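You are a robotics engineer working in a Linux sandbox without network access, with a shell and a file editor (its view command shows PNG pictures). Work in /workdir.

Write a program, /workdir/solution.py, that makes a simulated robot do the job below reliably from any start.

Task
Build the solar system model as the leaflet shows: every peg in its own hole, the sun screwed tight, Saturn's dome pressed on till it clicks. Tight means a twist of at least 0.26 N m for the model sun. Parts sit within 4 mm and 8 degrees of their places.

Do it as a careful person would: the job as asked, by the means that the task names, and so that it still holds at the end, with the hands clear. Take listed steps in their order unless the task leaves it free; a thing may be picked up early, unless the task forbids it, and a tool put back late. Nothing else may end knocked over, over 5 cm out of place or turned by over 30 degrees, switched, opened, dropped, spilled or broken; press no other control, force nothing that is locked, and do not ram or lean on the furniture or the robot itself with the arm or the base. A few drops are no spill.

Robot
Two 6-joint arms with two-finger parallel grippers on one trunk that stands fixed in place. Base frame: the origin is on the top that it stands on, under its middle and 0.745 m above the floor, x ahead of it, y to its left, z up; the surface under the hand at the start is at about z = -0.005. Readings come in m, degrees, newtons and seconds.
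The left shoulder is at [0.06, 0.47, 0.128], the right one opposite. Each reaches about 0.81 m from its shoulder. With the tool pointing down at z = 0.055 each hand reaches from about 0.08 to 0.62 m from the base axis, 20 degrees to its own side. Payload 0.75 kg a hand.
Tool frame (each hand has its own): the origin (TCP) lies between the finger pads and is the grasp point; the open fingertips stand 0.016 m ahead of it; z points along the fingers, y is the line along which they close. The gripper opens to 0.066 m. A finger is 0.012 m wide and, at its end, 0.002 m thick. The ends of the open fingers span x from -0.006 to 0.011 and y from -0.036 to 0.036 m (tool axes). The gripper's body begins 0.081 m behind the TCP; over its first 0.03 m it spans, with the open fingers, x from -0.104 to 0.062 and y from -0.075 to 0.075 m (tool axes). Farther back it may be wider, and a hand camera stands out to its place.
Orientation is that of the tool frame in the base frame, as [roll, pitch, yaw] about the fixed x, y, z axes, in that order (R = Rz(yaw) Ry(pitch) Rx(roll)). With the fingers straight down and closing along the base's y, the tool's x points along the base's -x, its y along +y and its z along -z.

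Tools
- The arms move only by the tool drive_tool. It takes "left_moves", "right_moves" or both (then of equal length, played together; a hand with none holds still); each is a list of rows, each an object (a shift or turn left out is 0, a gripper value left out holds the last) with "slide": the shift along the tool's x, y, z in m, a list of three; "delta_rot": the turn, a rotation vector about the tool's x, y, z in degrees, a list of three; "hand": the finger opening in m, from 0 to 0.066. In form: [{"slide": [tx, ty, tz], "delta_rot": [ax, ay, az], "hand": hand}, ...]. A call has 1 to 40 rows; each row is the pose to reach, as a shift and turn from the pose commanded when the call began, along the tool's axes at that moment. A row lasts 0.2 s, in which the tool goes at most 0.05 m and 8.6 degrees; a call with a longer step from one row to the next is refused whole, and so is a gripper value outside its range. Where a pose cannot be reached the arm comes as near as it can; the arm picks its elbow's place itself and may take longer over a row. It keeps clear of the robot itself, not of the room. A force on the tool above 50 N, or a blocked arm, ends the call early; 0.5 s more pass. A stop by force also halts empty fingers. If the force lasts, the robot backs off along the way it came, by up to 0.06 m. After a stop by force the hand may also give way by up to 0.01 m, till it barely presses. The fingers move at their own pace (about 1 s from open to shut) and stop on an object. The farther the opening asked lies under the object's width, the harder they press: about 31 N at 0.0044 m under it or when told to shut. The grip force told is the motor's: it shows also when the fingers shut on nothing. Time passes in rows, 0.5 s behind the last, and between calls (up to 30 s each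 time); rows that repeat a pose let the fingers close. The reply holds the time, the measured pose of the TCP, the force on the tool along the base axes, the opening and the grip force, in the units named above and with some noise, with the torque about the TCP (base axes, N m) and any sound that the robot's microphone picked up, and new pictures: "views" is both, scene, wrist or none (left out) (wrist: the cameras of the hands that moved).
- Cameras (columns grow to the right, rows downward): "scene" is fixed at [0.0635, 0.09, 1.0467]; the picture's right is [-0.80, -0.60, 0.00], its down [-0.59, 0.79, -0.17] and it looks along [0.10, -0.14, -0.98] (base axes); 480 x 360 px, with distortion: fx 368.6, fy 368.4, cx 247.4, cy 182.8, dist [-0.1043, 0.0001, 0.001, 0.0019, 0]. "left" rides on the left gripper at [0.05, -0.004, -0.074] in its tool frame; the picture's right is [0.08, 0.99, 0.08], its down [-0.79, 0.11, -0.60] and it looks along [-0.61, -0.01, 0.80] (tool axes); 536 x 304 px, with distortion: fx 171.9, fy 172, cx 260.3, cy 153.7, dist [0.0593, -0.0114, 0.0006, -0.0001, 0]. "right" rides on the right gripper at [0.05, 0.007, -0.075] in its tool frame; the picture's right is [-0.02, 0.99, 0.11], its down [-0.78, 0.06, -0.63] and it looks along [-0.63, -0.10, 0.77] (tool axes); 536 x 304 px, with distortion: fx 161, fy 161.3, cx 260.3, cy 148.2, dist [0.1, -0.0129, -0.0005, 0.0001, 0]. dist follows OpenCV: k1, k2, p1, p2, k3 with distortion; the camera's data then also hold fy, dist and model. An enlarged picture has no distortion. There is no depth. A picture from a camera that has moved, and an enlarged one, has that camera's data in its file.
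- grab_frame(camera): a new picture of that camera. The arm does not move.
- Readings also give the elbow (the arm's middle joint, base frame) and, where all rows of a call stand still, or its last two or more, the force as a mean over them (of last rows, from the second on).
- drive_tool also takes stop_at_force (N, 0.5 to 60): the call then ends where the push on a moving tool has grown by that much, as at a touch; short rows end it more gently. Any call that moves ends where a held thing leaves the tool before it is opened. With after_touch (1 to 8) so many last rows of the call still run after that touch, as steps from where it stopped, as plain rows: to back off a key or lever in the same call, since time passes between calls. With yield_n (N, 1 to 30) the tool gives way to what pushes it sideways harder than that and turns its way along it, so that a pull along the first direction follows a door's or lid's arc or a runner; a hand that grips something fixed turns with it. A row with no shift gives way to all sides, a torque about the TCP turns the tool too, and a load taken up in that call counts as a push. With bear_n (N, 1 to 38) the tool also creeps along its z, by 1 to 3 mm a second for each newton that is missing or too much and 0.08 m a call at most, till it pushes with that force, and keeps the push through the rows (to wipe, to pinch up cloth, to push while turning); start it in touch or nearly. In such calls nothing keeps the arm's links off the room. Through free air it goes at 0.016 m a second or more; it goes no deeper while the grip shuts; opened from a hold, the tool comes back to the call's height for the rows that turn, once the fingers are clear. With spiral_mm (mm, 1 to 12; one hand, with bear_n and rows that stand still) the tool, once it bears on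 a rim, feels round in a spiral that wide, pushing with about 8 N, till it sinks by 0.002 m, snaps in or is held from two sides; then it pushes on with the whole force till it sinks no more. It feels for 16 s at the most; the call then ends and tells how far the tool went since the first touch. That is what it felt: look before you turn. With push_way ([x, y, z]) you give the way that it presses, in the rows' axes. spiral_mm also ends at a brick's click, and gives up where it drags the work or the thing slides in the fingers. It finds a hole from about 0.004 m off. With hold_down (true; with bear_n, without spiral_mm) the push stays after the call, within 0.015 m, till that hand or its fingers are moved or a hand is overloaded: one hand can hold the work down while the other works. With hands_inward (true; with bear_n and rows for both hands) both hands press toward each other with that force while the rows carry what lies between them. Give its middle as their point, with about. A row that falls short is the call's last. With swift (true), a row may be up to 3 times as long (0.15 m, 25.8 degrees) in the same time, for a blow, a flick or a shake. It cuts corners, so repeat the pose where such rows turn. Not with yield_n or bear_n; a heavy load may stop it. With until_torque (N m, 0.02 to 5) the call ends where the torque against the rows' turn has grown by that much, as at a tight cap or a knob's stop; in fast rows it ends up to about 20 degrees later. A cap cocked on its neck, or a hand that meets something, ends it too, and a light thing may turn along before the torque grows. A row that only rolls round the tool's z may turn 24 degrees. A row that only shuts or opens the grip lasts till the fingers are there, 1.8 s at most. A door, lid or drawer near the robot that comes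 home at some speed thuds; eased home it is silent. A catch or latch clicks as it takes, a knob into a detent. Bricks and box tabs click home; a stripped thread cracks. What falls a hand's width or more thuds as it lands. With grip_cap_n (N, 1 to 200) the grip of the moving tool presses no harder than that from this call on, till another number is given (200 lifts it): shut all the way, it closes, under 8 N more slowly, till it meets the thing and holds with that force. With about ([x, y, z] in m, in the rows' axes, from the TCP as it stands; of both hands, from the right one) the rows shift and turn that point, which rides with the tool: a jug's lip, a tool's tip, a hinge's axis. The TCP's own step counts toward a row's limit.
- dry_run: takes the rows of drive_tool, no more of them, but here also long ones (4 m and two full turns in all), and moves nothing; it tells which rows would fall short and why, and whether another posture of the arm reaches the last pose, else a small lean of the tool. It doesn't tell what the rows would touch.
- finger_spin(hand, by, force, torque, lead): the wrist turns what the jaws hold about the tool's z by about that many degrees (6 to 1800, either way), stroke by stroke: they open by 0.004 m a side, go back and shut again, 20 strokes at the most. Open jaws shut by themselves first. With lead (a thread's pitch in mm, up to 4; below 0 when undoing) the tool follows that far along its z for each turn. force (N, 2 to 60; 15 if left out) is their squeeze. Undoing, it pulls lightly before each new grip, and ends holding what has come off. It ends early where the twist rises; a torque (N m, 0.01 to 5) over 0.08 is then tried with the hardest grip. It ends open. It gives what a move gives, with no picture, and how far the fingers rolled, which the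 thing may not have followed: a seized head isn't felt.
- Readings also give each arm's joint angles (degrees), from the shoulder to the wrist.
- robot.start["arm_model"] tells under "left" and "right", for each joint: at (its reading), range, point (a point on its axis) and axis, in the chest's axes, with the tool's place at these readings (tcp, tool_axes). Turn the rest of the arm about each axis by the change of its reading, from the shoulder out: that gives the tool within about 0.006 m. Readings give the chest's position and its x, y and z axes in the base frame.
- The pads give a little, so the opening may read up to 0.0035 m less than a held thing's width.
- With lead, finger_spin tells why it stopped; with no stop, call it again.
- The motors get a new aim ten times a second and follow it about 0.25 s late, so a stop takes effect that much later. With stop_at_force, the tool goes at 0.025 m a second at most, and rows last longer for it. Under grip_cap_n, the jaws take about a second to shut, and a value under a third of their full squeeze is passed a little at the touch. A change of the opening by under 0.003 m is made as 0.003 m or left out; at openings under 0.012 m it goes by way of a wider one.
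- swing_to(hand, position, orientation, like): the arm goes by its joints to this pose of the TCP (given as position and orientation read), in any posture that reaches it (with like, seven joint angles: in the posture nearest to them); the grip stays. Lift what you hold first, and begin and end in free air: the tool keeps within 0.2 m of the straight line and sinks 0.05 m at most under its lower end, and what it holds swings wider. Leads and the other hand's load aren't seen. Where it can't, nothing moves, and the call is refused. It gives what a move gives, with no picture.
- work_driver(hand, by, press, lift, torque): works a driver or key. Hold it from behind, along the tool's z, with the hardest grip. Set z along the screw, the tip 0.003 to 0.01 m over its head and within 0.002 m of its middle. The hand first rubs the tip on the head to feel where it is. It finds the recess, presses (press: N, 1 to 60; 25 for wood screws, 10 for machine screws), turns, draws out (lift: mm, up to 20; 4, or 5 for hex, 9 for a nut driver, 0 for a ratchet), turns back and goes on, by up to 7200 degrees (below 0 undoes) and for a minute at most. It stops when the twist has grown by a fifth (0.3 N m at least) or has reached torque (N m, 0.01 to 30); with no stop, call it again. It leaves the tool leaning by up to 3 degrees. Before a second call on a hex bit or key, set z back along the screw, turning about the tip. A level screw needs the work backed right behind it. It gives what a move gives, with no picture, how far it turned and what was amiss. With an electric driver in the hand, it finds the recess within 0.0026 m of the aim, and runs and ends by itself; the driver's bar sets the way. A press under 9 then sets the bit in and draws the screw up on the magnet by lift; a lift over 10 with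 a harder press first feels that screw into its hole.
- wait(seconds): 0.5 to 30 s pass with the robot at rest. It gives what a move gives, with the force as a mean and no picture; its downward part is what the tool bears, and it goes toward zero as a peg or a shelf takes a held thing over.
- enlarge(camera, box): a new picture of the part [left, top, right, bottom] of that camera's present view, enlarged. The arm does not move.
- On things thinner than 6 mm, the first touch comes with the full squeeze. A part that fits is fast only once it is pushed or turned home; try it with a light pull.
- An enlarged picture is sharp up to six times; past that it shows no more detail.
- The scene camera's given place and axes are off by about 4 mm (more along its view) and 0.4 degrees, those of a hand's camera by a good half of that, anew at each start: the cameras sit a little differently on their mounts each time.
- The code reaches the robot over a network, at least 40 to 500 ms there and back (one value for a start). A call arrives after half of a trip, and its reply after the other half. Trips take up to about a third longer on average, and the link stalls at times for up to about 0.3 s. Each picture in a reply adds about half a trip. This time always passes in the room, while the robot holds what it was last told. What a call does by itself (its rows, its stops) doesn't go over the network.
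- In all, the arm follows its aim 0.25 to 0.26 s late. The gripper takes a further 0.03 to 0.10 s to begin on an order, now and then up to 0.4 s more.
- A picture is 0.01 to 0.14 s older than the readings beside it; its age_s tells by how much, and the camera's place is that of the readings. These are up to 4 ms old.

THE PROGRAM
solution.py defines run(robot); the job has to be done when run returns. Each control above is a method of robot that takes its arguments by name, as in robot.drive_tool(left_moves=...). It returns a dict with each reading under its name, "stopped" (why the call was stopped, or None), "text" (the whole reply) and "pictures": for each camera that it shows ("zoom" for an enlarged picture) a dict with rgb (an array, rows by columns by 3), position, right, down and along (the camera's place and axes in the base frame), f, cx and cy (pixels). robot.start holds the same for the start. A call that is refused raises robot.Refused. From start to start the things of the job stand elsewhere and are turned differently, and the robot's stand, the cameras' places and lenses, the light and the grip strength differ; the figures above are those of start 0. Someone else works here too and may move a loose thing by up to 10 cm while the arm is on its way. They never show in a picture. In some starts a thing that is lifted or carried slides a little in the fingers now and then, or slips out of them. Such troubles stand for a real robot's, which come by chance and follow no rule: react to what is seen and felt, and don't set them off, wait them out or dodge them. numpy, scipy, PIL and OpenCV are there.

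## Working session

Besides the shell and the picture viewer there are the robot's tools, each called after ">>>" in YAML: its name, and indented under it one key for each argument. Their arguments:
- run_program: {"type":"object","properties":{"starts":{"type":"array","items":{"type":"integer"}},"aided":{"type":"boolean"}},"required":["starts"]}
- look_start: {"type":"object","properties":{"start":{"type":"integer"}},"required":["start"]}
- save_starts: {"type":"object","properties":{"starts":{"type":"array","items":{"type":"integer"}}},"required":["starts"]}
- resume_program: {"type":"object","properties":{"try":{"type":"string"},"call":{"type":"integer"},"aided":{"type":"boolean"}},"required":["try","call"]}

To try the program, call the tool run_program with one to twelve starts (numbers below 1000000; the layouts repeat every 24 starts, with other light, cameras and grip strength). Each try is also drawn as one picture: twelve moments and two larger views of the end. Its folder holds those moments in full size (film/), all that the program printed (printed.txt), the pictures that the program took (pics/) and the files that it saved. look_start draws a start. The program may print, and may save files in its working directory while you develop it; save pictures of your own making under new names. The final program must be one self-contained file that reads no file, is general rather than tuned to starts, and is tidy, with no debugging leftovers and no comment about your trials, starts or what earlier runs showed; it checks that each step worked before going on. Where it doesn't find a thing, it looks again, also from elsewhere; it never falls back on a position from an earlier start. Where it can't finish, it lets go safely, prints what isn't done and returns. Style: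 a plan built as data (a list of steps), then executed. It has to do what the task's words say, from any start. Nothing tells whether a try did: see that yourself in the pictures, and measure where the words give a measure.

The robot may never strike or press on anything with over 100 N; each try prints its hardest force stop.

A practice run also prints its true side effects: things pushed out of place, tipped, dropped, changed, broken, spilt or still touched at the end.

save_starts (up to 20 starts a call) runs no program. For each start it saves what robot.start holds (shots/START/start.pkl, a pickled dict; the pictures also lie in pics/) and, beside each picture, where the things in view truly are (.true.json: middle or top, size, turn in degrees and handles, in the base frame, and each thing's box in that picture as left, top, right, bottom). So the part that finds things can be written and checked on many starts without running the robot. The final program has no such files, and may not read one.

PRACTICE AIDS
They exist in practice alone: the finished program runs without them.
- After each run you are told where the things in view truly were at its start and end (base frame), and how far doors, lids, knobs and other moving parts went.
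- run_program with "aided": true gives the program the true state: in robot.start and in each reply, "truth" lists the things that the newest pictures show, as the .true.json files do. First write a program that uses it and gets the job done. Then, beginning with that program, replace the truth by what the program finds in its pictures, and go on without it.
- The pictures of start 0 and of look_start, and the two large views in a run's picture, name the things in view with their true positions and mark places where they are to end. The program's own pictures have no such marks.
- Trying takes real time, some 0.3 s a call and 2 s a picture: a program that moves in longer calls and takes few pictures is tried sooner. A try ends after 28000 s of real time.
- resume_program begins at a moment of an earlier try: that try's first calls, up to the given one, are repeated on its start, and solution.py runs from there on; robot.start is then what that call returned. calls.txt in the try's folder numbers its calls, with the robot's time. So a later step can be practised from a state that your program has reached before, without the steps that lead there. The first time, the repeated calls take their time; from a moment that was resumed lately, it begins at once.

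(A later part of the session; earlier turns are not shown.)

```bash
cd /workdir && cat src/20_view.py src/25_parts.py
```

```text
# ------------------------------------------------------------------ pictures

# Corners of a finger in tool axes, from the middle of its pad's plane.
FINGER = np.array([[-.004, 0, .018], [.012, 0, .018], [-.004, .004, .018], [.012, .004, .018],
                   [-.02, 0, -.065], [.034, 0, -.065], [-.02, .028, -.065], [.034, .028, -.065]])


def sample(image, uv):
    uv = np.asarray(uv, 'f4')
    return cv2.remap(image, uv[..., 0], uv[..., 1], cv2.INTER_LINEAR,
                     borderMode=cv2.BORDER_REPLICATE)


def peak(response):
    """Each row's highest point: its index, its place in -1..1 and whether it lies inside."""
    n = response.shape[1]
    top = response.argmax(1)
    i, rows = np.clip(top, 1, n - 2), np.arange(len(top))
    a, b, c = response[rows, i - 1], response[rows, i], response[rows, i + 1]
    fine = i + np.clip((a - c) / (2 * (a - 2 * b + c) - 1e-9), -1, 1)
    return (rows, i), 2 * fine / (n - 1) - 1, top == i


def camera_pose(picture):
    axes = np.array([picture['right'], picture['down'], picture['along']]).T
    return np.array(picture['position'], float), rot(rotvec(axes))


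class View:
    """An enlarged picture, with its camera's place C and axes M."""

    def __init__(self, picture, arm):
        self.rgb, self.f = picture['rgb'], picture['f']
        self.middle = np.array([picture['cx'], picture['cy']])
        self.size = np.array(self.rgb.shape[1::-1])
        self.arm, self.opening = arm, arm.opening
        C, M = camera_pose(picture)
        R = M @ arm.mount[1].T
        self.joints = arm.joints(C - R @ arm.mount[0], R)
        self.place()

    def place(self):
        self.C, self.M = self.arm.camera(self.joints)
        self.tool = self.arm.forward(self.joints, self.arm.error)

    @cached_property
    def clear(self):
        """Where the picture is not covered by the hand's own fingers."""
        mask = np.ones(self.rgb.shape[:2], 'u1')
        for side in (1, -1):
            corners = (FINGER + [0, self.opening / 2, 0]) * [1, side, 1]
            uv = self.pixel(self.tool[0] + corners @ self.tool[1].T)
            cv2.fillConvexPoly(mask, cv2.convexHull(uv.astype('i4')), 0)
        return mask

    @cached_property
    def edges(self):
        """Rays through the picture's edges and the directions across them, in camera axes."""
        image = cv2.GaussianBlur(np.sqrt(self.rgb + np.float32(10)), (0, 0), 1.)
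        gx, gy = cv2.Sobel(image, -1, 1, 0, scale=100), cv2.Sobel(image, -1, 0, 1, scale=100)
        strength = np.hypot(gx, gy)
        noise = np.percentile(strength[::4, ::4].max(2), 25)
        found = cv2.Canny(gx.astype('i2'), gy.astype('i2'), 25 + 2 * noise, 50 + 3 * noise,
                          L2gradient=True)
        y, x = np.nonzero(found * self.clear)
        channel = strength[y, x].argmax(1)
        rays = unit(np.c_[np.c_[x, y] - self.middle, np.full(len(x), self.f)])
        across = unit(np.cross(rays, np.c_[-gy[y, x, channel], gx[y, x, channel], 0 * x]))
        return rays.astype('f4'), across.astype('f4')

    def shows(self, X):
        uv = self.pixel(X)
        x, y = np.moveaxis(np.clip(uv, 0, self.size - 1).astype(int), -1, 0)
        between = abs((X - self.tool[0]) @ self.tool[1][:, 1]) < self.opening / 2 - .002
        return self.inside(uv) & ((self.clear[y, x] > 0) | between)

    def pixel(self, X):
        d = (X - self.C) @ self.M
        return self.middle + self.f * d[..., :2] / np.maximum(d[..., 2:], 1e-3)

    def ray(self, uv):
        d = (uv - self.middle) / self.f
        return unit(np.concatenate([d, np.ones_like(d[..., :1])], -1) @ self.M.T)

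    def inside(self, uv, margin=3):
        return ((uv > margin) & (uv < self.size - 1 - margin)).all(-1)

    def pose_jacobian(self, X):
        d = (X - self.C) @ self.M
        x, y, z = d[:, 0] / d[:, 2], d[:, 1] / d[:, 2], d[:, 2]
        return self.f * np.stack([np.c_[-1 / z, 0 * z, x / z, x * y, -1 - x * x, y],
                                  np.c_[0 * z, -1 / z, y / z, 1 + y * y, -x * y, -x]], 1)

    def nudge(self, step):
        self.C, self.M = self.C + self.M @ step[:3], self.M @ rot(step[3:6])


# ------------------------------------------------------------------ the orbit disc

def find_marks(view, centre, half):
    """Dark holes inside bright rings on the level of centre: their places and pixels."""
    steps = np.arange(-half, half, .001)
    grid = centre + np.stack(np.meshgrid(steps, steps, [0.]), -1)[:, :, 0]
    uv = view.pixel(grid)
    light = cv2.GaussianBlur(np.log(sample(view.rgb.max(2), uv) + np.float32(12)), (0, 0), .8)

    def around(mm):
        shifts = np.round(mm * circle(12)[:, :2]).astype(int)
        return np.sort([np.roll(light, s, (0, 1)) for s in shifts], 0)

    ring = around(6)
    score = np.minimum(ring[0] - light, 2 * (ring[6] - around(11)[6])) * view.inside(uv)
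    tops = (score == cv2.dilate(score, np.ones((11, 11)))) & (score > .25)
    best = np.argsort(-score[tops])[:16]
    return grid[tops][best], uv[tops][best]


def match_marks(points, known=None):
    """Lay the hole pattern on the points: matched indices, complex turn and origin."""
    model = np.array([complex(*h[:2]) for h in HOLES.values()])
    seen = points[:, 0] + 1j * points[:, 1]
    best, result = 4.6 if known is None else 2.7, None
    for i, j in itertools.combinations(range(len(seen)), 2):
        turns = (seen[j] - seen[i]) / (model - model[:, None] + 1e-9)
        likely = abs(abs(turns) - 1) < .25 if known is None else abs(turns - known) < .25
        for a, b in zip(*np.nonzero(likely)):
            origin = seen[i] - turns[a, b] * model[a]
            gaps = abs((origin + turns[a, b] * model)[:, None] - seen)
            fits = np.maximum(0, 1 - (gaps.min(1) / .009) ** 2)
            if fits.sum() > best:
                best, result = fits.sum(), (fits > 0, gaps.argmin(1)[fits > 0], turns[a, b], origin)
    return result


def disc_lines():
    """Points on the disc's print, their normals, and the step there (0 for a bright line)."""
    circles = [(0, r, int(r * 1500), 0) for r in ORBITS] + [(0, SPOT_RADIUS, 40, -1)]
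    for hole in HOLES.values():
        circles += [(hole, MARK_RADIUS, 24, -1), (hole, HOLE_RADIUS, 12, 1)]
    rows = [(c + r * circle(n), circle(n), np.full(n, step)) for c, r, n, step in circles]
    return [np.concatenate(column) for column in zip(*rows)]


class Disc:
    """The disc's pose and the kit's scale."""
    LINES = disc_lines()

    def __init__(self, origin, yaw, scale):
        self.origin, self.yaw, self.scale = origin, yaw, scale

    @classmethod
    def find(cls, view, centre):
        match = match_marks(find_marks(view, centre, .3)[0])
        if match is None:
            return None
        origin = np.array([match[3].real, match[3].imag, centre[2]])
        return cls(origin, np.angle(match[2]), .96)

    def world(self, local):
        return self.origin + self.scale * np.asarray(local) @ turn(2, self.yaw).T

    def local(self, X):
        return (X - self.origin) @ turn(2, self.yaw) / self.scale

    def snap(self, view):
        """Roughly place a camera whose pose is far off, by the ringed holes."""
        points, uv = find_marks(view, self.origin, .24)
        match = match_marks(points, self.scale * np.exp(1j * self.yaw)) or match_marks(points)
        if match is None:
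            return False
        X, uv = self.world(list(HOLES.values()))[match[0]], uv[match[1]]
        back = turn(2, self.yaw - np.angle(match[2]))
        view.C = self.origin + back @ (view.C - [match[3].real, match[3].imag, self.origin[2]])
        view.M = back @ view.M
        for _ in range(8):
            J = view.pose_jacobian(X).reshape(-1, 6)
            damping = np.diag([1e5] * 3 + [1e3] * 3)
            view.nudge(np.linalg.solve(J.T @ J + damping, J.T @ (uv - view.pixel(X)).ravel()))
        return True

    def track(self, view):
        """Place the camera exactly by the print.  Gives the pose's covariance, or None."""
        points, normals, step = self.LINES
        X, outward = self.world(points), normals @ turn(2, self.yaw).T
        image = cv2.GaussianBlur(view.rgb.max(2).astype('f4'), (0, 0), .7)
        for reach in (.003, .002, .0012, .001):
            uv = view.pixel(X)
            n = unit(view.pixel(X + 1e-4 * np.cross(UP, outward)) - uv)[:, ::-1] * [1, -1]
            zoom = dot(view.pixel(X + 1e-4 * outward) - uv, n) / 1e-4
            n, zoom = n * np.sign(zoom)[:, None], abs(zoom)
            span, gap = np.clip(zoom * reach, 1.2, 20), np.clip(zoom * .0008, 1.5, 8)[:, None]
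            offsets = np.linspace(-1, 1, 21) * span[:, None]
            a, b, c, d, e = [sample(image, uv[:, None] + (offsets + o)[..., None] * n[:, None])
                             for o in (-gap, -.8, 0, .8, gap)]
            edge = step[:, None] * (d - b)
            at, place, ok = peak(np.where(step[:, None] == 0, c - (a + e) / 2, edge))
            ok &= view.inside(uv, 4) & (zoom > 450) & ((X - view.C) @ view.M[:, 2] > .02)
            ok &= np.where(step == 0, (c - np.maximum(a, e))[at] > 3, edge[at] > 9)
            if ok.sum() < 100:
                return None
            J = np.einsum('nij,ni->nj', view.pose_jacobian(X[ok]), n[ok])
            x, left, H = robust_step(np.c_[J, step[ok] == -1, step[ok] == 1], (place * span)[ok],
                                     [.015] * 3 + [.05] * 3 + [.15] * 2, .15, np.median(span))
            view.nudge(x)
        good = abs(left) < np.maximum(.5, .0002 * zoom[ok])
        if good.sum() < 150 or good.mean() < .65 or (good & (step[ok] != 0)).sum() < 30:
            return None
        return np.linalg.inv(H)[:6, :6] * .6 ** 2


# ------------------------------------------------------------------ the loose parts

def spread_directions(n):
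    z, azimuth = np.linspace(1, -.3, n), np.arange(n) * np.pi * (3 - 5 ** .5)
    return np.c_[np.sqrt(1 - z * z)[:, None] * np.c_[np.cos(azimuth), np.sin(azimuth)], z]


DIRECTIONS = spread_directions(2000)


class Part:
    """One part at the kit's scale: its shape, its ball's centre and its upward axis."""

    def __init__(self, name, scale, centre, axis=UP):
        shape = SHAPES[name]
        self.name, self.scale, self.centre, self.axis = name, scale, centre, axis
        self.radius = scale * shape.radius
        self.span, self.rods = scale * np.array(shape.span), scale * np.array(shape.rods)
        self.length = -self.rods[0, 1]
        self.match = self.support = 0.

    def at(self, centre, axis=UP):
        return Part(self.name, self.scale, centre, axis)

    @property
    def foot(self):
        return self.centre - self.length * self.axis

    @property
    def tilt(self):
        return angle_between(self.axis, UP)

    def bounds(self, margin=.004):
        corners = np.r_[np.eye(3), -np.eye(3)]
        return np.r_[self.centre + (1.2 * self.radius + margin) * corners,
                     self.foot + (self.rods[0, 0] + margin) * corners]

    def contains(self, X):
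        height = (X - self.centre) @ self.axis
        far2 = dot(X - self.centre, X - self.centre)
        inside = (far2 < (self.radius - 1e-4) ** 2) & (self.span[0] < height) & (height < self.span[1])
        for radius, bottom, top in self.rods:
            inside |= (far2 - height ** 2 < (radius - 1e-4) ** 2) & (bottom < height) & (height < top)
        return inside

    def outline(self, view, rods=True):
        """Points of the outline that this view would show, and the directions across it."""
        sight = self.centre - view.C
        round_sight = circle(48) @ tip_over(UP, sight).T
        sine = min(self.radius / norm(sight), .9)
        X = self.radius * (np.sqrt(1 - sine ** 2) * round_sight - sine * unit(sight))
        exists = (self.span[0] < X @ self.axis) & (X @ self.axis < self.span[1])
        points, tangents = [X[exists]], [np.cross(sight, round_sight)[exists]]
        for radius, bottom, top in self.rods if rods else []:
            spokes = circle(16 if radius < .01 else 48) @ tip_over(UP, self.axis).T
            for height in {bottom, top}:
                points.append(height * self.axis + radius * spokes)
                tangents.append(np.cross(self.axis, spokes))
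            side = np.cross(self.axis, sight)
            sine = min(radius / norm(side), 1)
            heights = np.arange(bottom + .001, top, .002)[:, None]
            for way in (1, -1):
                spoke = way * np.sqrt(1 - sine ** 2) * unit(side) + sine * np.cross(self.axis, unit(side))
                points.append(heights * self.axis + radius * spoke)
                tangents.append(self.axis + 0 * heights)
        X, T = self.centre + np.concatenate(points), np.concatenate(tangents)
        rays = unit(X - view.C)
        hidden = self.contains(X - np.geomspace(.0007, .07, 22)[:, None, None] * rays).any(0)
        seen = view.shows(X) & ~hidden
        return X[seen], unit(np.cross(T, rays))[seen]

    def edge_offsets(self, view, reach, rods=True):
        """Outline points, their normals, pixels per metre and how far off the edges lie (or nan)."""
        X, N = self.outline(view, rods)
        if len(X) == 0:
            return X, N, X[:, 0], X[:, 0]
        uv = view.pixel(X)
        n = (view.pixel(X + 1e-4 * N) - uv) / 1e-4
        zoom, n = norm(n, axis=1), unit(n)
        span, gap = np.maximum(zoom * reach, 2.5), np.maximum(.8, zoom * .00015)[:, None, None]
        line = uv[:, None] + (np.linspace(-1, 1, 25) * span[:, None])[..., None] * n[:, None]
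        along = n[:, None, ::-1] * [1.5, -1.5]
        slope = sum(way * np.sqrt(sample(view.rgb, line + gap * (way * n[:, None] + k * along)) + 10.)
                    for way in (1, -1) for k in (-1, 0, 1))
        response = norm(slope, axis=-1) * (1 - .5 * np.linspace(-1, 1, 25) ** 2)
        at, place, ok = peak(response)
        ok &= response[at] > .5 + 2 * np.percentile(response, 15, axis=1)
        return X, N, zoom, np.where(ok, place * span, np.nan)

    def fit(self, views, reaches=(.003, .0015, .001), rods=True, slack=.2):
        """Move the part onto its edges in these views; match becomes the share that is found."""
        for reach in reaches:
            rows, errors, zooms = [], [], []
            for i, view in enumerate(views):
                X, N, zoom, error = self.edge_offsets(view, reach, rods)
                J = np.zeros((len(X), 6 + 2 * len(views)))
                J[:, :3], J[:, 3:6] = N, np.cross(X - self.centre, N)
                J[:, 6 + 2 * i:8 + 2 * i] = N @ view.M[:, :2] * norm(self.centre - view.C)
                weight = np.minimum(1, (2500 / zoom) ** .5)
                rows.append(J * (zoom * weight)[:, None])
                errors.append(error * weight)
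            error = np.concatenate(errors + [[]])
            found = np.isfinite(error)
            if found.sum() < 12:
                self.match = self.support = 0.
                return self
            prior = [.005] * 3 + [slack] * 3 + [.0004] * 2 * len(views)
            x, left, _ = robust_step(np.concatenate(rows)[found], error[found], prior, .35, 3000 * reach)
            self.centre, self.axis = self.centre + x[:3], rot(x[3:6]) @ self.axis
        self.match = (abs(left) < .6).sum() / (len(error) + 10)
        self.support = (self.match - .5) * (len(error) + 10)
        return self

    def likely_axes(self, views, count=3):
        """The axes for which both sides of the peg or collar would lie on edges."""
        radius = self.rods[0, 0]
        heights = np.linspace(self.radius + .001, self.length - .002, 5)[:, None, None]
        score = 0
        for view in views:
            sight = self.centre - view.C
            side = unit(np.cross(DIRECTIONS, sight))
            for way in (1, -1):
                X = self.centre - heights * DIRECTIONS + way * radius * side
                a, b = (np.sqrt(sample(view.rgb, view.pixel(X + step * side)) + 10.)
                        for step in (-.0015, .0015))
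                beside = angle_between(X - view.C, sight) > (self.radius + .002) / norm(sight)
                score += ((np.minimum(norm(a - b, axis=-1), 2) - 1) * (beside & view.shows(X))).sum(0)
        axes = []
        for _ in range(count):
            axes.append(DIRECTIONS[np.argmax(score)])
            score = np.where(DIRECTIONS @ axes[-1] > .95, -np.inf, score)
        return axes

    def recognise(self, views):
        """Fit a part of which only the rough place is known."""
        views = best_views(views, self.centre, self.radius)
        if self.name in ('ring', 'dome', 'bowl'):
            return self.fit(views, (.004, .002, .001))
        if self.fit(views, (.004, .002, .001), rods=False).match < .45:
            return self
        tries = [self.at(self.centre, axis).fit(views) for axis in [UP] + self.likely_axes(views)]
        return max(tries, key=lambda part: part.support)

    def colour_error(self, views):
        """How far the ball's hue lies from its usual one."""
        spots = self.centre + self.radius * np.r_[.35 * circle(8), .7 * circle(12)]
        seen = [sample(v.rgb, v.pixel(spots[None]))[0][v.shows(spots)] / v.arm.white
                for v in best_views(views, self.centre, self.radius)]
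        return norm(unit(np.concatenate(seen).mean(0)) - unit(np.array(SHAPES[self.name].colour)))


def best_views(views, centre, radius, count=6):
    """The pictures, from different places, that show most of a ball there."""
    points = centre + radius * np.r_[np.eye(3), -np.eye(3)]
    rated = [(v.shows(points).mean() ** 2 * v.f ** .3 / norm(centre - v.C), v)
             for v in views if v.inside(v.pixel(centre))]
    chosen = []
    for rating, view in sorted(rated, key=lambda pair: -pair[0]):
        if rating > 0 and all(norm(view.C - other.C) > .01 for other in chosen):
            chosen.append(view)
    return chosen[:count]


class EdgeVotes:
    """Proposes places for round things: each edge votes for the centres that would explain it."""

    def __init__(self, views):
        rows = []
        for view in views:
            rays, across = (e @ view.M.T.astype('f4') for e in view.edges)
            steep = rays[:, 2] < -.45
            width = view.edges[0][:, 2] ** 1.5 / view.f
            rows.append(np.c_[view.C + 0 * rays, rays, across, width][steep].astype('f4'))
        rows = np.concatenate(rows).T.copy()
        self.eye, self.ray, self.across, self.width = rows[:3], rows[3:6], rows[6:9], rows[9]
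        self.level = unit((self.across[:2]).T).T
        self.sector = (np.arctan2(self.level[1], self.level[0]) * 4 / np.pi + 8).astype('i4')

    def places(self, radius, height, is_ball, count):
        cell = .001 + radius / 10
        corner, shape = np.array([[-.05], [-.6]], 'f4'), (int(.75 / cell), int(1.2 / cell))
        votes = np.zeros((*shape, 8))
        for way in (1, -1):
            out = np.float32(way * radius) * (self.across if is_ball else np.r_[self.level, 0 * self.level[:1]])
            far = (np.float32(height) - self.eye[2] - out[2]) / self.ray[2]
            i, j = ((self.eye[:2] + out[:2] + far * self.ray[:2] - corner) / np.float32(cell)).astype('i4')
            ok = (i > 0) & (j > 0) & (i < shape[0]) & (j < shape[1])
            index = (i * shape[1] + j) * 8 + (self.sector + 2 * way) % 8
            votes += np.bincount(index[ok], (far * self.width)[ok], votes.size).reshape(votes.shape)
        votes = cv2.GaussianBlur(votes.astype('f4'), (3, 3), .7) / np.float32(radius)
        score = np.log(votes + .03).mean(2) - .5 * np.log(cv2.blur(votes, (9, 9)) + .03).mean(2)
        tops = np.argwhere(score == cv2.dilate(score, np.ones((7, 7))))
        tops = tops[np.argsort(-score[tops[:, 0], tops[:, 1]])[:count]]
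        return [(score[i, j], np.r_[corner[:, 0] + cell * np.add([i, j], .5), height]) for i, j in tops]


def find_parts(names, views, disc, known=()):
    """The named parts that show in the views, apart from the places of the known ones."""
    votes, found = EdgeVotes(views), []
    for name in names:
        part = Part(name, disc.scale, None)
        low = disc.world([0, 0, TABLE_LEVEL])[2] + min(part.radius, part.length)
        high = disc.world([0, 0, BOARD_LEVEL + SHAPES[name].stand])[2] + part.length
        places = [place for height in np.arange(high, low - .002, -.003)
                  for place in votes.places(part.radius, height, name not in ('ring', 'bowl'), 8)]
        tried = [other.centre for other in known]
        for _, centre in sorted(places, key=lambda place: -place[0]):
            if len(tried) < len(known) + 14 and all(norm(centre - c) > .015 for c in tried):
                tried.append(centre)
                guess = part.at(centre).recognise(views)
                if guess.match > .4:
                    found.append((guess.match - guess.colour_error(views), guess))
    parts = {}
    for rating, part in sorted(found, key=lambda pair: -pair[0]):
        part.rating = rating
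        free = all(norm(part.centre - p.centre) > max(part.radius, p.radius) for p in parts.values())
        if rating > .3 and free and part.name not in parts:
            parts[part.name] = part
    find_parts.found = found
    return parts
```

```bash
cd /workdir && cat src/30_arm.py
```

```text
# ------------------------------------------------------------------ the arms

OPEN = .066
GRIP = np.array([.0005, 0, .004])
STIFFNESS = np.array([43, 265, 227, 78, 37, 10.4])
PLAY = np.array([.3, .5, .35, .15, .17, .5]) * DEG
JOINT_AXES = [2, 1, 1, 2, 1, 2]
JOINT_LIMITS = np.array([[-170, 170], [-85, 78], [22, 160], [-100, 100], [20, 120], [-165, 165]]) * DEG
# Expected size of an arm's errors: joint zeros, camera shift and turn, base shift and
# tilt, lengths of upper arm and forearm.
ERROR_SIZES = np.r_[.03, .02, .02, .08, .05, .04, [.0025] * 3, [.004] * 3,
                    [.008] * 3, .006, .006, .0015, .0015]
NO_ERROR = 0 * ERROR_SIZES


class Arm:
    """One arm.  Poses are true ones unless they are called read or aim."""

    def __init__(self, robot, side):
        self.robot, self.side, self.reply = robot, side, robot.start
        model = robot.start['arm_model'][side]
        chest = np.array(robot.start['chest position'])
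        points, tcp = np.array(model['point']) + chest, np.array(model['tcp']) + chest
        self.shoulder = points[1]
        self.links = norm([points[3] - points[1], points[5] - points[3], tcp - points[5]], axis=1)
        self.lens = robot.start['pictures'][side]
        C, M = camera_pose(self.lens)
        R = rot(rotvec(np.array(model['tool_axes']).T))
        self.mount = R.T @ (C - self.read()[0]), R.T @ M
        self.error = NO_ERROR
        self.aim, self.lag, self.opening = self.angles, np.zeros(6), OPEN

    # -- kinematics

    def base(self, error):
        return self.shoulder + error[12:15], turn(0, error[15]) @ turn(1, error[16])

    def forward(self, q, error=NO_ERROR):
        p, R = self.base(error)
        upper, fore, hand = self.links + np.r_[error[17:], 0]
        for i, length in enumerate([0, upper, fore, 0, 0, hand]):
            R = R @ turn(JOINT_AXES[i], q[..., i] + error[i])
            p = p + length * R[..., 2]
        return p, R

    def joints(self, p, R, error=NO_ERROR):
        origin, B = self.base(error)
        upper, fore, hand = self.links + np.r_[error[17:], 0]
        x, y, z = np.moveaxis((p - hand * R[..., 2] - origin) @ B, -1, 0)
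        waist = np.arctan2(y, x)
        elbow = np.arccos(np.clip((x * x + y * y + z * z - upper ** 2 - fore ** 2)
                                  / (2 * upper * fore), -1, 1))
        lift = np.arctan2(np.hypot(x, y), z) - np.arctan2(fore * np.sin(elbow),
                                                          upper + fore * np.cos(elbow))
        W = inv(B @ turn(2, waist) @ turn(1, lift + elbow)) @ R
        return np.stack([waist, lift, elbow, np.arctan2(W[..., 1, 2], W[..., 0, 2]),
                         np.arccos(np.clip(W[..., 2, 2], -1, 1)),
                         np.arctan2(W[..., 2, 1], -W[..., 2, 0])], -1) - error[:6]

    def camera(self, q, error=None):
        error = self.error if error is None else error
        p, R = self.forward(q, error)
        return p + R @ (self.mount[0] + error[6:9]), R @ rot(error[9:12]) @ self.mount[1]

    def leeway(self, p, R):
        """How far the joints stay from their limits at these poses."""
        q = self.joints(p, R, self.error)
        return np.minimum(q - JOINT_LIMITS[:, 0], JOINT_LIMITS[:, 1] - q).min(-1)

    # -- readings

    def reading(self, name):
        return self.reply[f'{self.side}_{name}']

    def read(self):
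        R = Rotation.from_euler('xyz', self.reading('orientation'), degrees=True).as_matrix()
        return np.array(self.reading('position')), R

    @property
    def angles(self):
        return self.joints(*self.read())

    def pose(self):
        return self.forward(self.angles, self.error)

    def place_of(self, point=GRIP):
        p, R = self.pose()
        return p + R @ point

    # -- camera

    def enlarge(self, box):
        reply = self.robot.enlarge(camera=self.side, box=[int(round(b)) for b in box])
        return View(reply['pictures']['zoom'], self)

    def look(self, points=None):
        """The sharpest picture that holds those of the points which the camera can see."""
        lens = self.lens
        size = np.array(lens['rgb'].shape[1::-1])
        if points is None:
            return self.enlarge([0, 0, *size])
        C, M = self.camera(self.angles)
        d = (points - C) @ M
        xy = np.clip(d[:, :2] / np.maximum(d[:, 2:], .01), -1.8, 1.8)
        r2 = dot(xy, xy)[:, None]
        uv = lens['f'] * xy * (1 + lens['dist'][0] * r2 + lens['dist'][1] * r2 ** 2)
        uv = np.clip(uv + [lens['cx'], lens['cy']], 0, size)
        half = size * np.clip((np.ptp(uv, axis=0) / size).max(), 1 / 5, 1) / 2
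        middle = np.clip((uv.min(0) + uv.max(0)) / 2, half, size - half)
        return self.enlarge([*(middle - half), *(middle + half)])

    def scan(self):
        """Overlapping enlarged pictures of all that shows above and between the fingers."""
        size = np.array(self.lens['rgb'].shape[1::-1])
        corners = [(x, y) for y in (0, .29) for x in (0, .3, .6)] + [(.3, .58)]
        return [self.enlarge([*(size * c), *(size * np.add(c, .4))]) for c in corners]

    # -- motion

    def drive(self, aims, opening=None, **options):
        """Send the motors through these joint angles, a row each, and learn how they lag."""
        before = self.angles
        for first in range(0, len(aims), 40):
            p0, R0 = self.forward(self.aim)
            rows = [{'slide': (R0.T @ (p - p0)).tolist(), 'delta_rot': (rotvec(R0.T @ R) / DEG).tolist()}
                    for p, R in zip(*self.forward(np.array(aims[first:first + 40])))]
            if opening is not None:
                self.opening = rows[0]['hand'] = float(np.clip(opening, 0, OPEN))
            self.reply = self.robot.drive_tool(**{self.side + '_moves': rows}, **options)
            self.aim = aims[first:first + 40][-1]
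            if self.reply['stopped'] or 'bear_n' in options:
                self.aim = self.angles
                return self.reply['stopped']
        moved, lag = self.angles - before, self.aim - self.angles
        self.lag = np.where(abs(moved) > .3 * DEG, lag - np.sign(moved) * PLAY,
                            np.clip(self.lag, lag - PLAY, lag + PLAY))
        return None

    def reset_aim(self):
        """Make the motors' aim known exactly; to be done in free air."""
        aim = self.angles
        self.reply = self.robot.swing_to(hand=self.side, position=self.reading('position'),
                                         orientation=self.reading('orientation'))
        self.aim = aim

    def follow(self, path, pace=.035, **options):
        """Drive along a finely drawn path of poses, taking up each joint's play."""
        q = self.joints(*path, self.error)
        p, R = path
        cost = np.maximum(norm(np.diff(p, axis=0), axis=1) / pace,
                          norm(rotvec(inv(R[:-1]) @ R[1:]), axis=1) / (6.5 * DEG))
        gone = np.r_[0, np.cumsum(cost + 1e-9)]
        rows = np.r_[0, .5, np.ones(int(gone[-1])), .5].cumsum()
        q = np.stack([np.interp(rows / rows[-1] * gone[-1], gone, j) for j in q.T], -1)
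        lag = self.lag + PLAY * np.sign(np.gradient(q, axis=0))
        return self.drive(q + np.where(np.ptp(q, axis=0) > .04 * DEG, lag, self.aim - self.angles),
                          **options)

    def slide(self, goal, R=None, point=GRIP, pace=.012, **options):
        """Move a point that rides with the tool straight to its goal."""
        p0, R0 = self.pose()
        t = np.linspace(0, 1, 20)[:, None]
        axes = rot(t * rotvec((R0 if R is None else R) @ R0.T)) @ R0
        return self.follow(((1 - t) * (p0 + R0 @ point) + t * goal - axes @ point, axes), pace, **options)

    def roll(self, angle, pace=22 * DEG, **options):
        """Turn the last joint alone to this angle."""
        aims = np.tile(self.aim, (int(abs(angle - self.aim[5]) / pace) + 1, 1))
        aims[:, 5] = np.linspace(self.aim[5], angle, len(aims) + 1)[1:]
        return self.drive(aims, **options)

    def press(self, newtons, point=GRIP):
        """Lean straight down on what the hand touches at that point, by the joints' spring."""
        p, R = self.forward(self.angles + 1e-5 * np.eye(6), self.error)
        torque = newtons * (self.place_of(point) - p - R @ point)[:, 2] / 1e-5
        aim = self.angles + self.lag + PLAY * np.tanh(torque / .3) + torque / STIFFNESS
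        aim[5] = self.aim[5]
        rows = int(abs(aim - self.aim).max() / (.4 * DEG)) + 2
        return self.drive(np.linspace(self.aim, aim, rows)[1:])

    def grip(self, opening, **options):
        self.drive([self.aim], opening, **options)

    def arc(self, poses, n=40):
        """A path through these poses that swings about the shoulder."""
        keys = []
        for p, R in poses:
            wrist = p - self.links[2] * R[:, 2] - self.shoulder
            azimuth = np.arctan2(wrist[1], wrist[0])
            R = tool_axes(azimuth).T @ R
            lean = tip_over(UP, R[:, 2])
            keys.append([azimuth, *(turn(2, -azimuth) @ (p - self.shoulder)), *rotvec(lean),
                         rotvec(lean.T @ R)[2]])
        k = np.concatenate([np.linspace(a, b, n) for a, b in zip(keys, keys[1:])])
        p = self.shoulder + np.einsum('nij,nj->ni', turn(2, k[:, 0]), k[:, 1:4])
        return p, tool_axes(k[:, 0]) @ rot(k[:, 4:7]) @ turn(2, k[:, 7])


class Calibration:
    """Fits both arms' errors, the disc's pose and the kit's scale to pictures of the disc."""

    def __init__(self, arms, disc):
        self.arms, self.disc = arms, disc
        self.sights = {arm: [] for arm in arms}
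        self.usual = np.r_[disc.origin, disc.yaw, disc.scale, NO_ERROR, NO_ERROR]
        self.sizes = np.r_[.05, .05, .02, .2, .04, ERROR_SIZES, ERROR_SIZES]
        self.state = 0 * self.sizes

    def add(self, view, covariance):
        floor = np.diag([.0002] * 3 + [.0006] * 3) ** 2
        weight = np.linalg.inv(np.linalg.cholesky(covariance + floor))
        self.sights[view.arm].append((view.joints, self.disc.local(view.C),
                                      turn(2, -self.disc.yaw) @ view.M, weight))
        self.solve()

    def apply(self, state):
        x = self.usual + state * self.sizes
        self.disc.origin, self.disc.yaw, self.disc.scale = x[:3], x[3], x[4]
        for arm, error in zip(self.arms, np.split(x[5:], 2)):
            arm.error = error

    def misfit(self, state, data):
        self.apply(state)
        out = []
        for arm, (q, place, axes, weight) in data.items():
            C, M = arm.camera(q)
            seen = turn(2, self.disc.yaw) @ axes
            shift = np.einsum('ni,nij->nj', C - self.disc.world(place), seen)
            D = inv(seen) @ M
            twist = (D - inv(D))[:, [2, 0, 1], [1, 2, 0]] / 2
            out.append(np.einsum('nij,nj->ni', weight, np.c_[shift, twist]))
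        return np.concatenate(out)

    def solve(self):
        data = {arm: [np.array(c) for c in zip(*rows)] for arm, rows in self.sights.items() if rows}
        eye = np.eye(len(self.state))
        for k in range(8):
            r = self.misfit(self.state, data)
            J = np.array([(self.misfit(self.state + 1e-4 * e, data) - r).ravel() / 1e-4 for e in eye])
            weighted = J / np.repeat(1 + (k > 1) * dot(r, r) / 30, 6)
            step = np.linalg.solve(weighted @ J.T + eye, weighted @ r.ravel() + self.state)
            self.state -= step
            if k > 1 and abs(step).max() < .01:
                break
        self.apply(self.state)
```

```bash
cd /workdir && for f in dev/mk.sh dev/harness.py dev/replay.py dev/cache.py dev/views.py dev/show.py dev/z.py exp/e4.py exp/e5.py exp/x5.py exp/x6.py exp/det2.py exp/det3.py; do echo "#### $f"; cat $f; done; ls runs; ls /tmp/ds_* 2>/dev/null
```

```text
#### dev/mk.sh
#!/bin/sh
cd /workdir; cat src/*.py "$@" dev/harness.py > solution.py; python3 -c "import ast;ast.parse(open('solution.py').read())"
#### dev/harness.py


# ---- development harness (not part of the final program)
import pickle as _pk, time as _time, traceback as _tb, os as _os, sys as _sys
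np.set_printoptions(precision=4, suppress=True, linewidth=200)
class Rec:
    def __init__(s, robot):
        s.r = robot; s.start = robot.start; s.Refused = robot.Refused; s.truth = {}; s.n = 0; s.old = None; s.z = 0
        if robot.start.get('time_s', 1) > 0:
            _sys.path.insert(0, '/workdir/dev'); import replay
            run, n = open('/workdir/dev/resume.txt').read().split()
            s.old = replay.Replay('/workdir/runs/' + run); s.upto = int(n); s.start = s.old.start; s.old.Refused = s.Refused
        s.log = [('start', {}, s.strip(s.start))]; s.tr(s.start); s.t = 0; s.w0 = _time.time()
        s.out = open('dbg.txt', 'w')
    def tr(s, r):
        for t in r.get('truth') or []: s.truth[t['name'].split()[-1]] = t
    def strip(s, r):
        r = dict(r); r['pictures'] = {k: {a: b for a, b in v.items() if a != 'rgb'} for k, v in r.get('pictures', {}).items()}; return r
    def __getattr__(s, name):
        if name.startswith('__'): raise AttributeError(name)
        def f(**kw):
            try: r = getattr(s.old if s.old and s.n < s.upto else s.r, name)(**kw)
            except s.Refused as e:
                s.n += 1; s.log.append((name, kw, {'refused': str(e)})); dbg('REFUSED', name, e); raise
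            s.n += 1; s.z += name == 'enlarge'; s.log.append((name, kw, s.strip(r))); s.tr(r); s.t = r.get('time_s', s.t)
            if name != 'enlarge':
                x = [l for l in r['text'].split('\n') if l and not l.startswith(('time_s', 'left_', 'right_', 'chest', 'left joints allow', 'right joints allow'))]
                if x or r['stopped']: dbg('   >>', name, r['stopped'], '|', ' | '.join(x))
            return r
        return f
REC = None
def dbg(*a):
    if REC is None: return print(*a)
    print(f'[{REC.n} z{REC.z} {REC.t:.0f}s w{_time.time()-REC.w0:.0f}]', *a, file=REC.out, flush=True)
def mm(x): return np.round(np.asarray(x) * 1000, 1)
_main = run
def run(robot):
    global REC
    REC = Rec(robot)
    try: _main(REC)
    except BaseException:
        dbg(_tb.format_exc()); print('CRASH', _tb.format_exc()[-400:])
    finally:
        dbg('end'); _pk.dump(REC.log, open('log.pkl', 'wb'))
#### dev/replay.py
import pickle,glob,cv2,numpy as np,sys,types
np.set_printoptions(precision=4,suppress=True,linewidth=200)
def load_src(extra=()):
    m=types.ModuleType('sol'); sys.modules['sol']=m; m.dbg=print; m.mm=lambda x:np.round(np.asarray(x)*1000,1)
    for f in sorted(glob.glob('/workdir/src/*.py'))+list(extra): exec(compile(open(f).read(),f,'exec'),m.__dict__)
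    return m
class End(BaseException): pass
def zooms(run): return sorted(glob.glob(run+'/pics/*zoom.png'),key=lambda f:int(f.split('/')[-1].split('_')[0]))
def load_log(run):
    log=pickle.load(open(run+'/log.pkl','rb'))
    new=[l[2]['pictures']['zoom'] for l in log if l[0]=='enlarge' and 'refused' not in l[2] and 'file' not in l[2]['pictures']['zoom']]
    for p,f in zip(new[::-1],zooms(run)[::-1]): p['file']=f
    for c,p in log[0][2]['pictures'].items(): p.setdefault('file',f'{run}/pics/000_{c}.png')
    return log
def rgb(p): return cv2.imread(p['file'])[:,:,::-1].copy()
class Replay:
    class Refused(Exception): pass
    def __init__(s,run,stop=10**9):
        s.log=load_log(run); s.i=0; s.stop=stop; s.truth={}
        s.start=s.log[0][2]; s.tr(s.start)
        for c,p in s.start['pictures'].items(): p['rgb']=rgb(p)
    def tr(s,r):
        for t in r.get('truth') or []: s.truth[t['name'].split()[-1]]=t
    def __getattr__(s,name):
        if name.startswith('__'): raise AttributeError(name)
        def f(**kw):
            s.i+=1
            if s.i>=len(s.log) or s.i>s.stop or s.log[s.i][0]!=name: raise End(s.i,name)
            r=s.log[s.i][2]
            if 'refused' in r: raise s.Refused(r['refused'])
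            s.tr(r)
            if name=='enlarge':
                p=r['pictures']['zoom']; r=dict(r); r['pictures']={'zoom':dict(p,rgb=rgb(p))}
            return r
        return f
#### dev/cache.py
import sys,pickle,glob; sys.path.insert(0,'/workdir/dev')
from replay import *
def build(run):
    m=load_src(['/workdir/exp/e4.py']); m.dbg=lambda *a:None
    r=Replay(run)
    try: m.run(r)
    except End as e: print('end',e)
    for v in r.views: v.place()
    d=r.cal.disc
    out=dict(views=[dict(rgb=v.rgb,f=v.f,middle=v.middle,size=v.size,C=v.C,M=v.M,side=v.arm.side,joints=v.joints,opening=v.opening,tool=v.arm.forward(v.joints,v.arm.error)) for v in r.views],disc=(d.origin,d.yaw,d.scale),truth=r.truth)
    pickle.dump(out,open('/tmp/ds_%s.pkl'%run.split('start')[-1],'wb'))
    t=r.truth['disc']; print(run[-8:],d.origin,round(d.yaw/m.DEG,1),round(d.scale*.24,4),t['centre'],t['yaw'],t['size'],t['foot_top_z'],[a.error[12:15].round(4) for a in r.cal.arms])
def load(m,n):
    D=pickle.load(open('/tmp/ds_%s.pkl'%n,'rb')); vs=[]
    for d in D['views']:
        v=m.View.__new__(m.View); v.__dict__.update(d); v.arm=types.SimpleNamespace(white=np.ones(3),side=d['side']); vs.append(v)
    return vs,m.Disc(*D['disc']),D['truth']
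SETS=[14,25,50,52,53,54,55,56,57,59,60,67,68,69]
if __name__=='__main__':
    for run in sorted(glob.glob('/workdir/runs/00[89]_*')): build(run)
#### dev/views.py
import sys; sys.path.insert(0,'/workdir/dev')
from replay import *
m=load_src(['/workdir/exp/e4.py']); m.dbg=lambda *a:None
def views_of(run):
    r=Replay(glob.glob('/workdir/runs/'+run+'*')[0]); m.run(r); arms={a.side:a for a in r.cal.arms}; V={}; last=r.start
    for i,(name,kw,rep) in enumerate(r.log):
        if name=='enlarge' and i>186:
            a=arms[kw['camera']]; a.opening=last[a.side+'_grip_width']+.002; p=rep['pictures']['zoom']; V[i]=m.View(dict(p,rgb=rgb(p)),a)
        elif name=='drive_tool': last=rep
    return V,r.cal.disc
def rect(v,c,ex,ey,h,n=500):
    g=np.linspace(-h,h,n); im=m.sample(v.rgb,v.pixel(c+g[None,:,None]*ex+g[:,None,None]*ey))[:,:,::-1].copy(); return im
#### dev/show.py
import numpy as np,cv2
def crop(m,v,part,size=260,reach=.001,label=''):
    c=(part.centre*2+part.foot)/3; h=max(part.radius*1.35,part.length*.75)
    z=m.unit(c-v.C); x=m.unit(np.cross(z,m.UP+1e-3)); y=np.cross(z,x); g=np.linspace(-h,h,size)
    im=m.sample(v.rgb,v.pixel(c+g[None,:,None]*x+g[:,None,None]*y))[:,:,::-1].copy()
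    def px(X):
        d=X-v.C; d=d/(d@z)[:,None]*np.linalg.norm(c-v.C); return np.round((np.c_[d@x,d@y]/h+1)/2*(size-1)).astype(int)
    X,N,zoom,e=part.edge_offsets(v,reach)
    for p,q,k in zip(px(X),px(X+N*(np.nan_to_num(e)/zoom)[:,None]),e):
        cv2.circle(im,tuple(map(int,p)),0,(255,255,255) if np.isfinite(k) else (255,0,0),-1)
        if np.isfinite(k): cv2.circle(im,tuple(map(int,q)),1,(0,255,0) if abs(k)<.6 else (0,0,255),-1)
    cv2.putText(im,f'{part.name} {part.match:.2f} {label}',(2,12),0,.42,(255,255,255)); return im
#### dev/z.py
import sys; sys.path.insert(0,'/workdir/dev')
from replay import *; import plot
# usage: z.py run scale cols call...   (call numbers; a-b ranges allowed)
log=load_log(glob.glob('/workdir/runs/'+sys.argv[1]+'*')[0]); sc=float(sys.argv[2]); ims=[]
for a in sys.argv[4:]:
    lo,_,hi=a.partition('-')
    for i in range(int(lo),min(int(hi or lo)+1,len(log))):
        if log[i][0]=='enlarge':
            im=cv2.resize(rgb(log[i][2]['pictures']['zoom'])[:,:,::-1],None,fx=sc,fy=sc,interpolation=cv2.INTER_AREA if sc<1 else cv2.INTER_CUBIC); cv2.putText(im,str(i),(3,14),0,.5,(255,255,255),1); ims.append(im)
plot.grid(ims,int(sys.argv[3]))
#### exp/e4.py
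SURVEY=[(.29,.05,.20,-20,0),(.19,.02,.15,10,20),(.21,.05,.18,-160,5),(.14,.2,.18,-70,15),(.12,.3,.2,10,0),(.24,.42,.20,-120,0),(.27,.42,.19,0,5),(.42,.42,.19,-70,0),(.33,.24,.18,0,10),(.37,.2,.17,-110,15)]
def go(a,p,R):
    a.follow(a.arc([a.pose(),(np.array(p),R)]),pace=.045)
def run(robot):
    arms=[Arm(robot,'left'),Arm(robot,'right')]
    for a,sg in zip(arms,(1,-1)): go(a,[.28,.45*sg,.22],tool_axes(0.))
    t=robot.truth.get('leaflet'); p=robot.start['pictures']['scene']
    if t:
        d=np.array(t['centre'])-p['position']; z=d@p['along']; u=p['cx']+p['f']*d@p['right']/z; v=p['cy']+p['f']*d@p['down']/z; w=.22*p['f']/z
        robot.enlarge(camera='scene',box=[int(max(0,u-w)),int(max(0,v-w*.7)),int(min(480,u+w)),int(min(360,v+w*.7))])
    disc=None; robot.views=[]
    for a,sg in zip(arms,(1,-1)):
        for k,(x,y,z,h,t) in enumerate(SURVEY):
            go(a,[x,y*sg,z],tool_axes(h*sg*DEG,t*DEG))
            vs=a.scan(); robot.views+=vs
            if disc is None:
                disc=Disc.find(a.look(np.array([.31,0,.02])+circle(8)*[.15,.24,0]),np.array([.31,0,.02]))
                if disc is None: dbg('no disc'); continue
                cal=Calibration(arms,disc); robot.cal=cal
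            v=a.look(disc.world(.115*circle(12))); C,M=v.C,v.M
            cov=disc.track(v) if disc.snap(v) else None
            if cov is None:
                v.place(); cov=disc.track(v) if k>3 else None; dbg('no snap')
            if cov is not None:
                cal.add(v,cov); dbg(a.side,k,'pred err',((v.C-C)*1000).round(1),(rotvec(v.M@M.T)/DEG).round(2),round(disc.scale,4))
        go(a,[.28,.45*sg,.22],tool_axes(0.))
    dbg(disc.origin,disc.yaw/DEG,disc.scale*.24,robot.truth['disc'])
#### exp/e5.py
_survey=run
def run(robot):
    _survey(robot)
    global go
    def go(a,p,R): a.follow(a.arc([a.pose(),(np.array(p),R)]))
    arms=robot.cal.arms; disc=robot.cal.disc; L,Rt=arms
    for a in arms: a.white=np.ones(3); a.reset_aim(); a.lag=np.array([0,-.8,-.4,0,0,0])*DEG
    for v in robot.views: v.place()
    parts=find_parts(NAMES,robot.views,disc)
    dbg('begin',{k:p.centre for k,p in parts.items()})
    experiment(robot,L,Rt,disc,parts)
def watch(a,disc):
    sg=1 if a.side=='left' else -1
    go(a,[disc.origin[0]-.03,disc.origin[1]+sg*.34,.13],tool_axes(-sg*85*DEG,15*DEG))
def held(a,b,part,label=''):
    vs=[a.look(part.bounds(.008)),b.look(part.bounds(.008))]
    p,R=a.pose()
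    q=part.at(part.centre,part.axis).fit(vs,(.004,.002,.001,.0006),slack=.03)
    dbg(label,'held',mm(R.T@(q.centre-p)),'axis',(R.T@q.axis/DEG)[:2].round(1),'foot',mm(R.T@(q.foot-p)),'match',round(q.match,2))
    return R.T@(q.centre-p),R.T@q.axis
def st(a,label,tip=None,hole=None):
    dbg(label,'F',a.reading('ft_force'),'Tz',a.reading('wrist_torque')[2],'grip',a.reading('grip_width'),'roll',a.reading('joint angles')[-1],'' if tip is None else mm(a.place_of(tip)-hole))
def lower(a,goal,R,point=GRIP,heights=(.02,.008,0)):
    for h in heights:
        a.slide(goal+h*UP,R,point,pace=.008); dbg('  lower',h*1000,mm(a.place_of(point)-goal-h*UP),(rotvec(R@a.pose()[1].T)/DEG).round(1))
def pick(a,part,R,force=200,off=0):
    go(a,part.centre+.09*UP-R@GRIP,R); a.grip(2*part.radius+.025)
    lower(a,part.centre,R,heights=[.02+part.radius])
    c=part.centre; part.fit([a.look(part.bounds(.008))],slack=.01); dbg('relook',mm(part.centre-c),part.match)
    if part.name in('ring','dome'): part.centre=c; part.axis=UP
    lower(a,part.centre+off*UP,R,heights=[.012,0])
    p,Rr=a.pose(); lc,la=Rr.T@(part.centre-p),Rr.T@part.axis; dbg('before',mm(lc),la/DEG)
    a.grip(0,grip_cap_n=force); st(a,'closed'); a.opening=2*part.radius
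    a.slide(a.place_of()+.08*UP); st(a,'lifted')
    return lc,la
def now(a,part,lc,la):
    p,R=a.pose(); return part.at(p+R@lc,R@la)
def relocate(a,disc,pts):
    v=a.look(pts); C,M=v.C,v.M
    if disc.track(v) is None: dbg('no track'); return
    D=M@v.M.T; o=C+D@(disc.origin-v.C); dbg('disc shift',mm(o-disc.origin),(rotvec(D)/DEG).round(2)); disc.origin=o; disc.yaw+=rotvec(D)[2]
def tr(robot,*names): dbg([(n,robot.truth[n]['centre'],robot.truth[n]['yaw'],robot.truth[n]['tilt'],robot.truth[n]['foot_top_z']) for n in names])
#### exp/x5.py
NAMES=['sun']
def experiment(robot,b,a,disc,parts):
    watch(b,disc)
    part=parts['sun']; R=tool_axes(30*DEG)
    lc,la=pick(a,part,R)
    go(a,disc.origin+(.06+part.length)*UP-R@lc,R)
    lc,la=held(a,b,now(a,part,lc,la)); tip=lc-part.length*la
    relocate(a,disc,disc.world(.115*circle(12)))
    hole=disc.world([0,0,.012]); R=tip_over(R@la,UP)@R
    def peek(): b.look(disc.world(.04*circle(8))+[0,0,.01]); tr(robot,'sun','disc')
    lower(a,hole,R,tip,(.02,.01,.004,-.002,-.008)); st(a,'down',tip,hole); peek()
    if a.place_of(tip)[2]>hole[2]-.003:
        a.drive([a.aim]*3,bear_n=6,spiral_mm=3); st(a,'spiral',tip,hole); peek()
    for i in range(5):
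        why=a.roll(165*DEG,16*DEG,until_torque=.12); st(a,'stroke',tip,hole); peek()
        if why: break
        a.grip(.062); a.roll(-165*DEG)
        relocate(a,disc,disc.world(.115*circle(12)))
        part=now(a,part,lc,la) if i==0 else part
        part.fit([a.look(part.bounds(.008))],(.004,.002,.001),rods=False); dbg('sun',mm(part.centre-disc.origin-part.length*UP),part.match)
        R=a.pose()[1]; R=tip_over(R[:,2],-UP)@R
        lower(a,part.centre,R,heights=(0,0)); a.grip(0); st(a,'shut',tip,hole)
    dbg('BEGIN')
    for k in range(2):
        why=a.roll(a.aim[5]+150*DEG,4*DEG,until_torque=.1,bear_n=8); st(a,'slow',tip,hole); peek()
        if why: break
    a.slide(a.place_of()-.012*UP); st(a,'press',tip,hole)
    for i in range(24):
        a.roll(a.aim[5]+2*DEG,1.5*DEG); st(a,'tighten',tip,hole)
        if i%4==3: peek(); a.slide(a.place_of()-(.012+i*.001)*UP); st(a,'press',tip,hole)
#### exp/x6.py
NAMES=['bowl']
def experiment(robot,b,a,disc,parts):
    watch(b,disc); V=EdgeVotes(robot.views)
    for n in ('ring','dome'):
        p=Part(n,disc.scale,None); h=disc.world([0,0,BOARD_LEVEL+SHAPES[n].stand])[2]+p.length
        parts[n]=p.at([c for s,c in V.places(p.radius,h,n=='dome',5) if disc.local(c)[0]>.25][0])
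    def peek(): b.look(disc.world(HOLES['bowl']+.04*circle(8))+[0,0,.035]); tr(robot,name,'disc')
    for name,top,off,deep in (('bowl',0,0,.014),('ring',.0476,.008,.011),('dome',.0476,.007,.007)):
        part=parts[name]; R=tool_axes(60*DEG)
        lc,la=pick(a,part,R,off=off)
        go(a,disc.world(HOLES['bowl'])+(.07+part.length)*UP-R@lc,R)
        l2,_=held(a,b,now(a,part,lc,la)); tip=lc-part.length*la
        relocate(a,disc,disc.world(.115*circle(12)))
        hole=disc.world(HOLES['bowl']+top*UP)
        lower(a,hole,R,tip,(.02,.01,.004)); held(a,b,now(a,part,lc,la)); lower(a,hole,R,tip,(-.003,-deep-.002)); st(a,'down',tip,hole); peek()
        if a.place_of(tip)[2]>hole[2]-.002:
            a.drive([a.aim]*3,bear_n=5,spiral_mm=3); st(a,'spiral',tip,hole); peek()
        if name=='dome':
            for f in (4,8,12): a.press(f,tip); st(a,f'press {f}',tip,hole); peek()
        a.press(0); a.grip(2*part.radius+.012); st(a,'open',tip,hole); peek()
        a.slide(a.place_of()+.03*UP); a.look(disc.world(HOLES['bowl']+.04*circle(8))+[0,0,.035]); peek(); a.slide(a.place_of()+.03*UP)
    a.grip(0); top=disc.world(HOLES['bowl']+.0612*UP); T=np.array([.002,0,.016])
    lower(a,top,R,T,(.025,.012,.002)); peek()
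    for f in (5,10,15,20,25,30):
        a.press(f,T); st(a,f'press {f}',T,top); peek()
        if 'click' in a.reply['text']: dbg(list(a.reply.items())[-6:]); break
    a.press(0); a.slide(a.place_of()+.06*UP); peek()
#### exp/det2.py
import sys,time; sys.path.insert(0,'/workdir/dev'); sys.path.insert(0,'/workdir/exp')
from det1 import *
for n in map(int,sys.argv[1:]):
    vs,disc,T=load(m,n); t0=time.time(); P=m.find_parts(m.SHAPES,vs,disc); o=[]
    for name in m.SHAPES:
        c=truth_centre(T,disc,name); tol=.008 if T[name]['tilt']<5 else .03
        wrong=[g for r,g in m.find_parts.found if g.name==name and np.linalg.norm(g.centre-c)>tol]; w=max(wrong,key=lambda g:g.rating) if wrong else None
        ws=f'/{w.match*100:.0f},{w.rating*100:.0f}' if w else ''
        if name not in P: o.append(name+':MISSING'+ws); continue
        p=P[name]; bad='!!BAD' if np.linalg.norm(p.centre-c)>tol else ''; dt=p.tilt/m.DEG-T[name]['tilt']
        o.append(f"{name[:3]}{bad}:{p.match*100:.0f},{p.rating*100:.0f}{ws}"+(f' TILT{dt:.0f}' if abs(dt)>2 else ''))
    print(n,f'{time.time()-t0:.0f}s',' '.join(o))
#### exp/det3.py
import sys,time; sys.path.insert(0,'/workdir/dev'); sys.path.insert(0,'/workdir/exp')
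from det1 import *; import show
ims=[]
for a in sys.argv[1:]:
    n,name=a.split(':'); vs,disc,T=load(m,int(n)); c=truth_centre(T,disc,name)
    p=m.find_parts([name],vs,disc).get(name) if T[name]['tilt']>5 else None
    if p is None:
        p=m.Part(name,disc.scale,c); bv=m.best_views(vs,c,p.radius); p.fit(bv,(.005,.003,.002,.001),slack=.01)
    ims+=[show.crop(m,v,p,label=n) for v in m.best_views(vs,p.centre,p.radius)]
    while len(ims)%6: ims.append(0*ims[0])
plot.grid(ims,6)
002_start1
004_start1
005_start1
006_start1
006_start26
007_start1
008_start14
008_start25
009_start50
009_start52
009_start53
009_start54
009_start55
009_start56
009_start57
009_start59
009_start60
009_start67
009_start68
009_start69
010_start52
011_start52
012_start52
013_start52
014_start52
015_start59
016_start59
/tmp/ds_14.pkl
/tmp/ds_25.pkl
/tmp/ds_50.pkl
/tmp/ds_52.pkl
/tmp/ds_53.pkl
/tmp/ds_54.pkl
/tmp/ds_55.pkl
/tmp/ds_56.pkl
/tmp/ds_57.pkl
/tmp/ds_59.pkl
/tmp/ds_60.pkl
/tmp/ds_67.pkl
/tmp/ds_68.pkl
/tmp/ds_69.pkl
```

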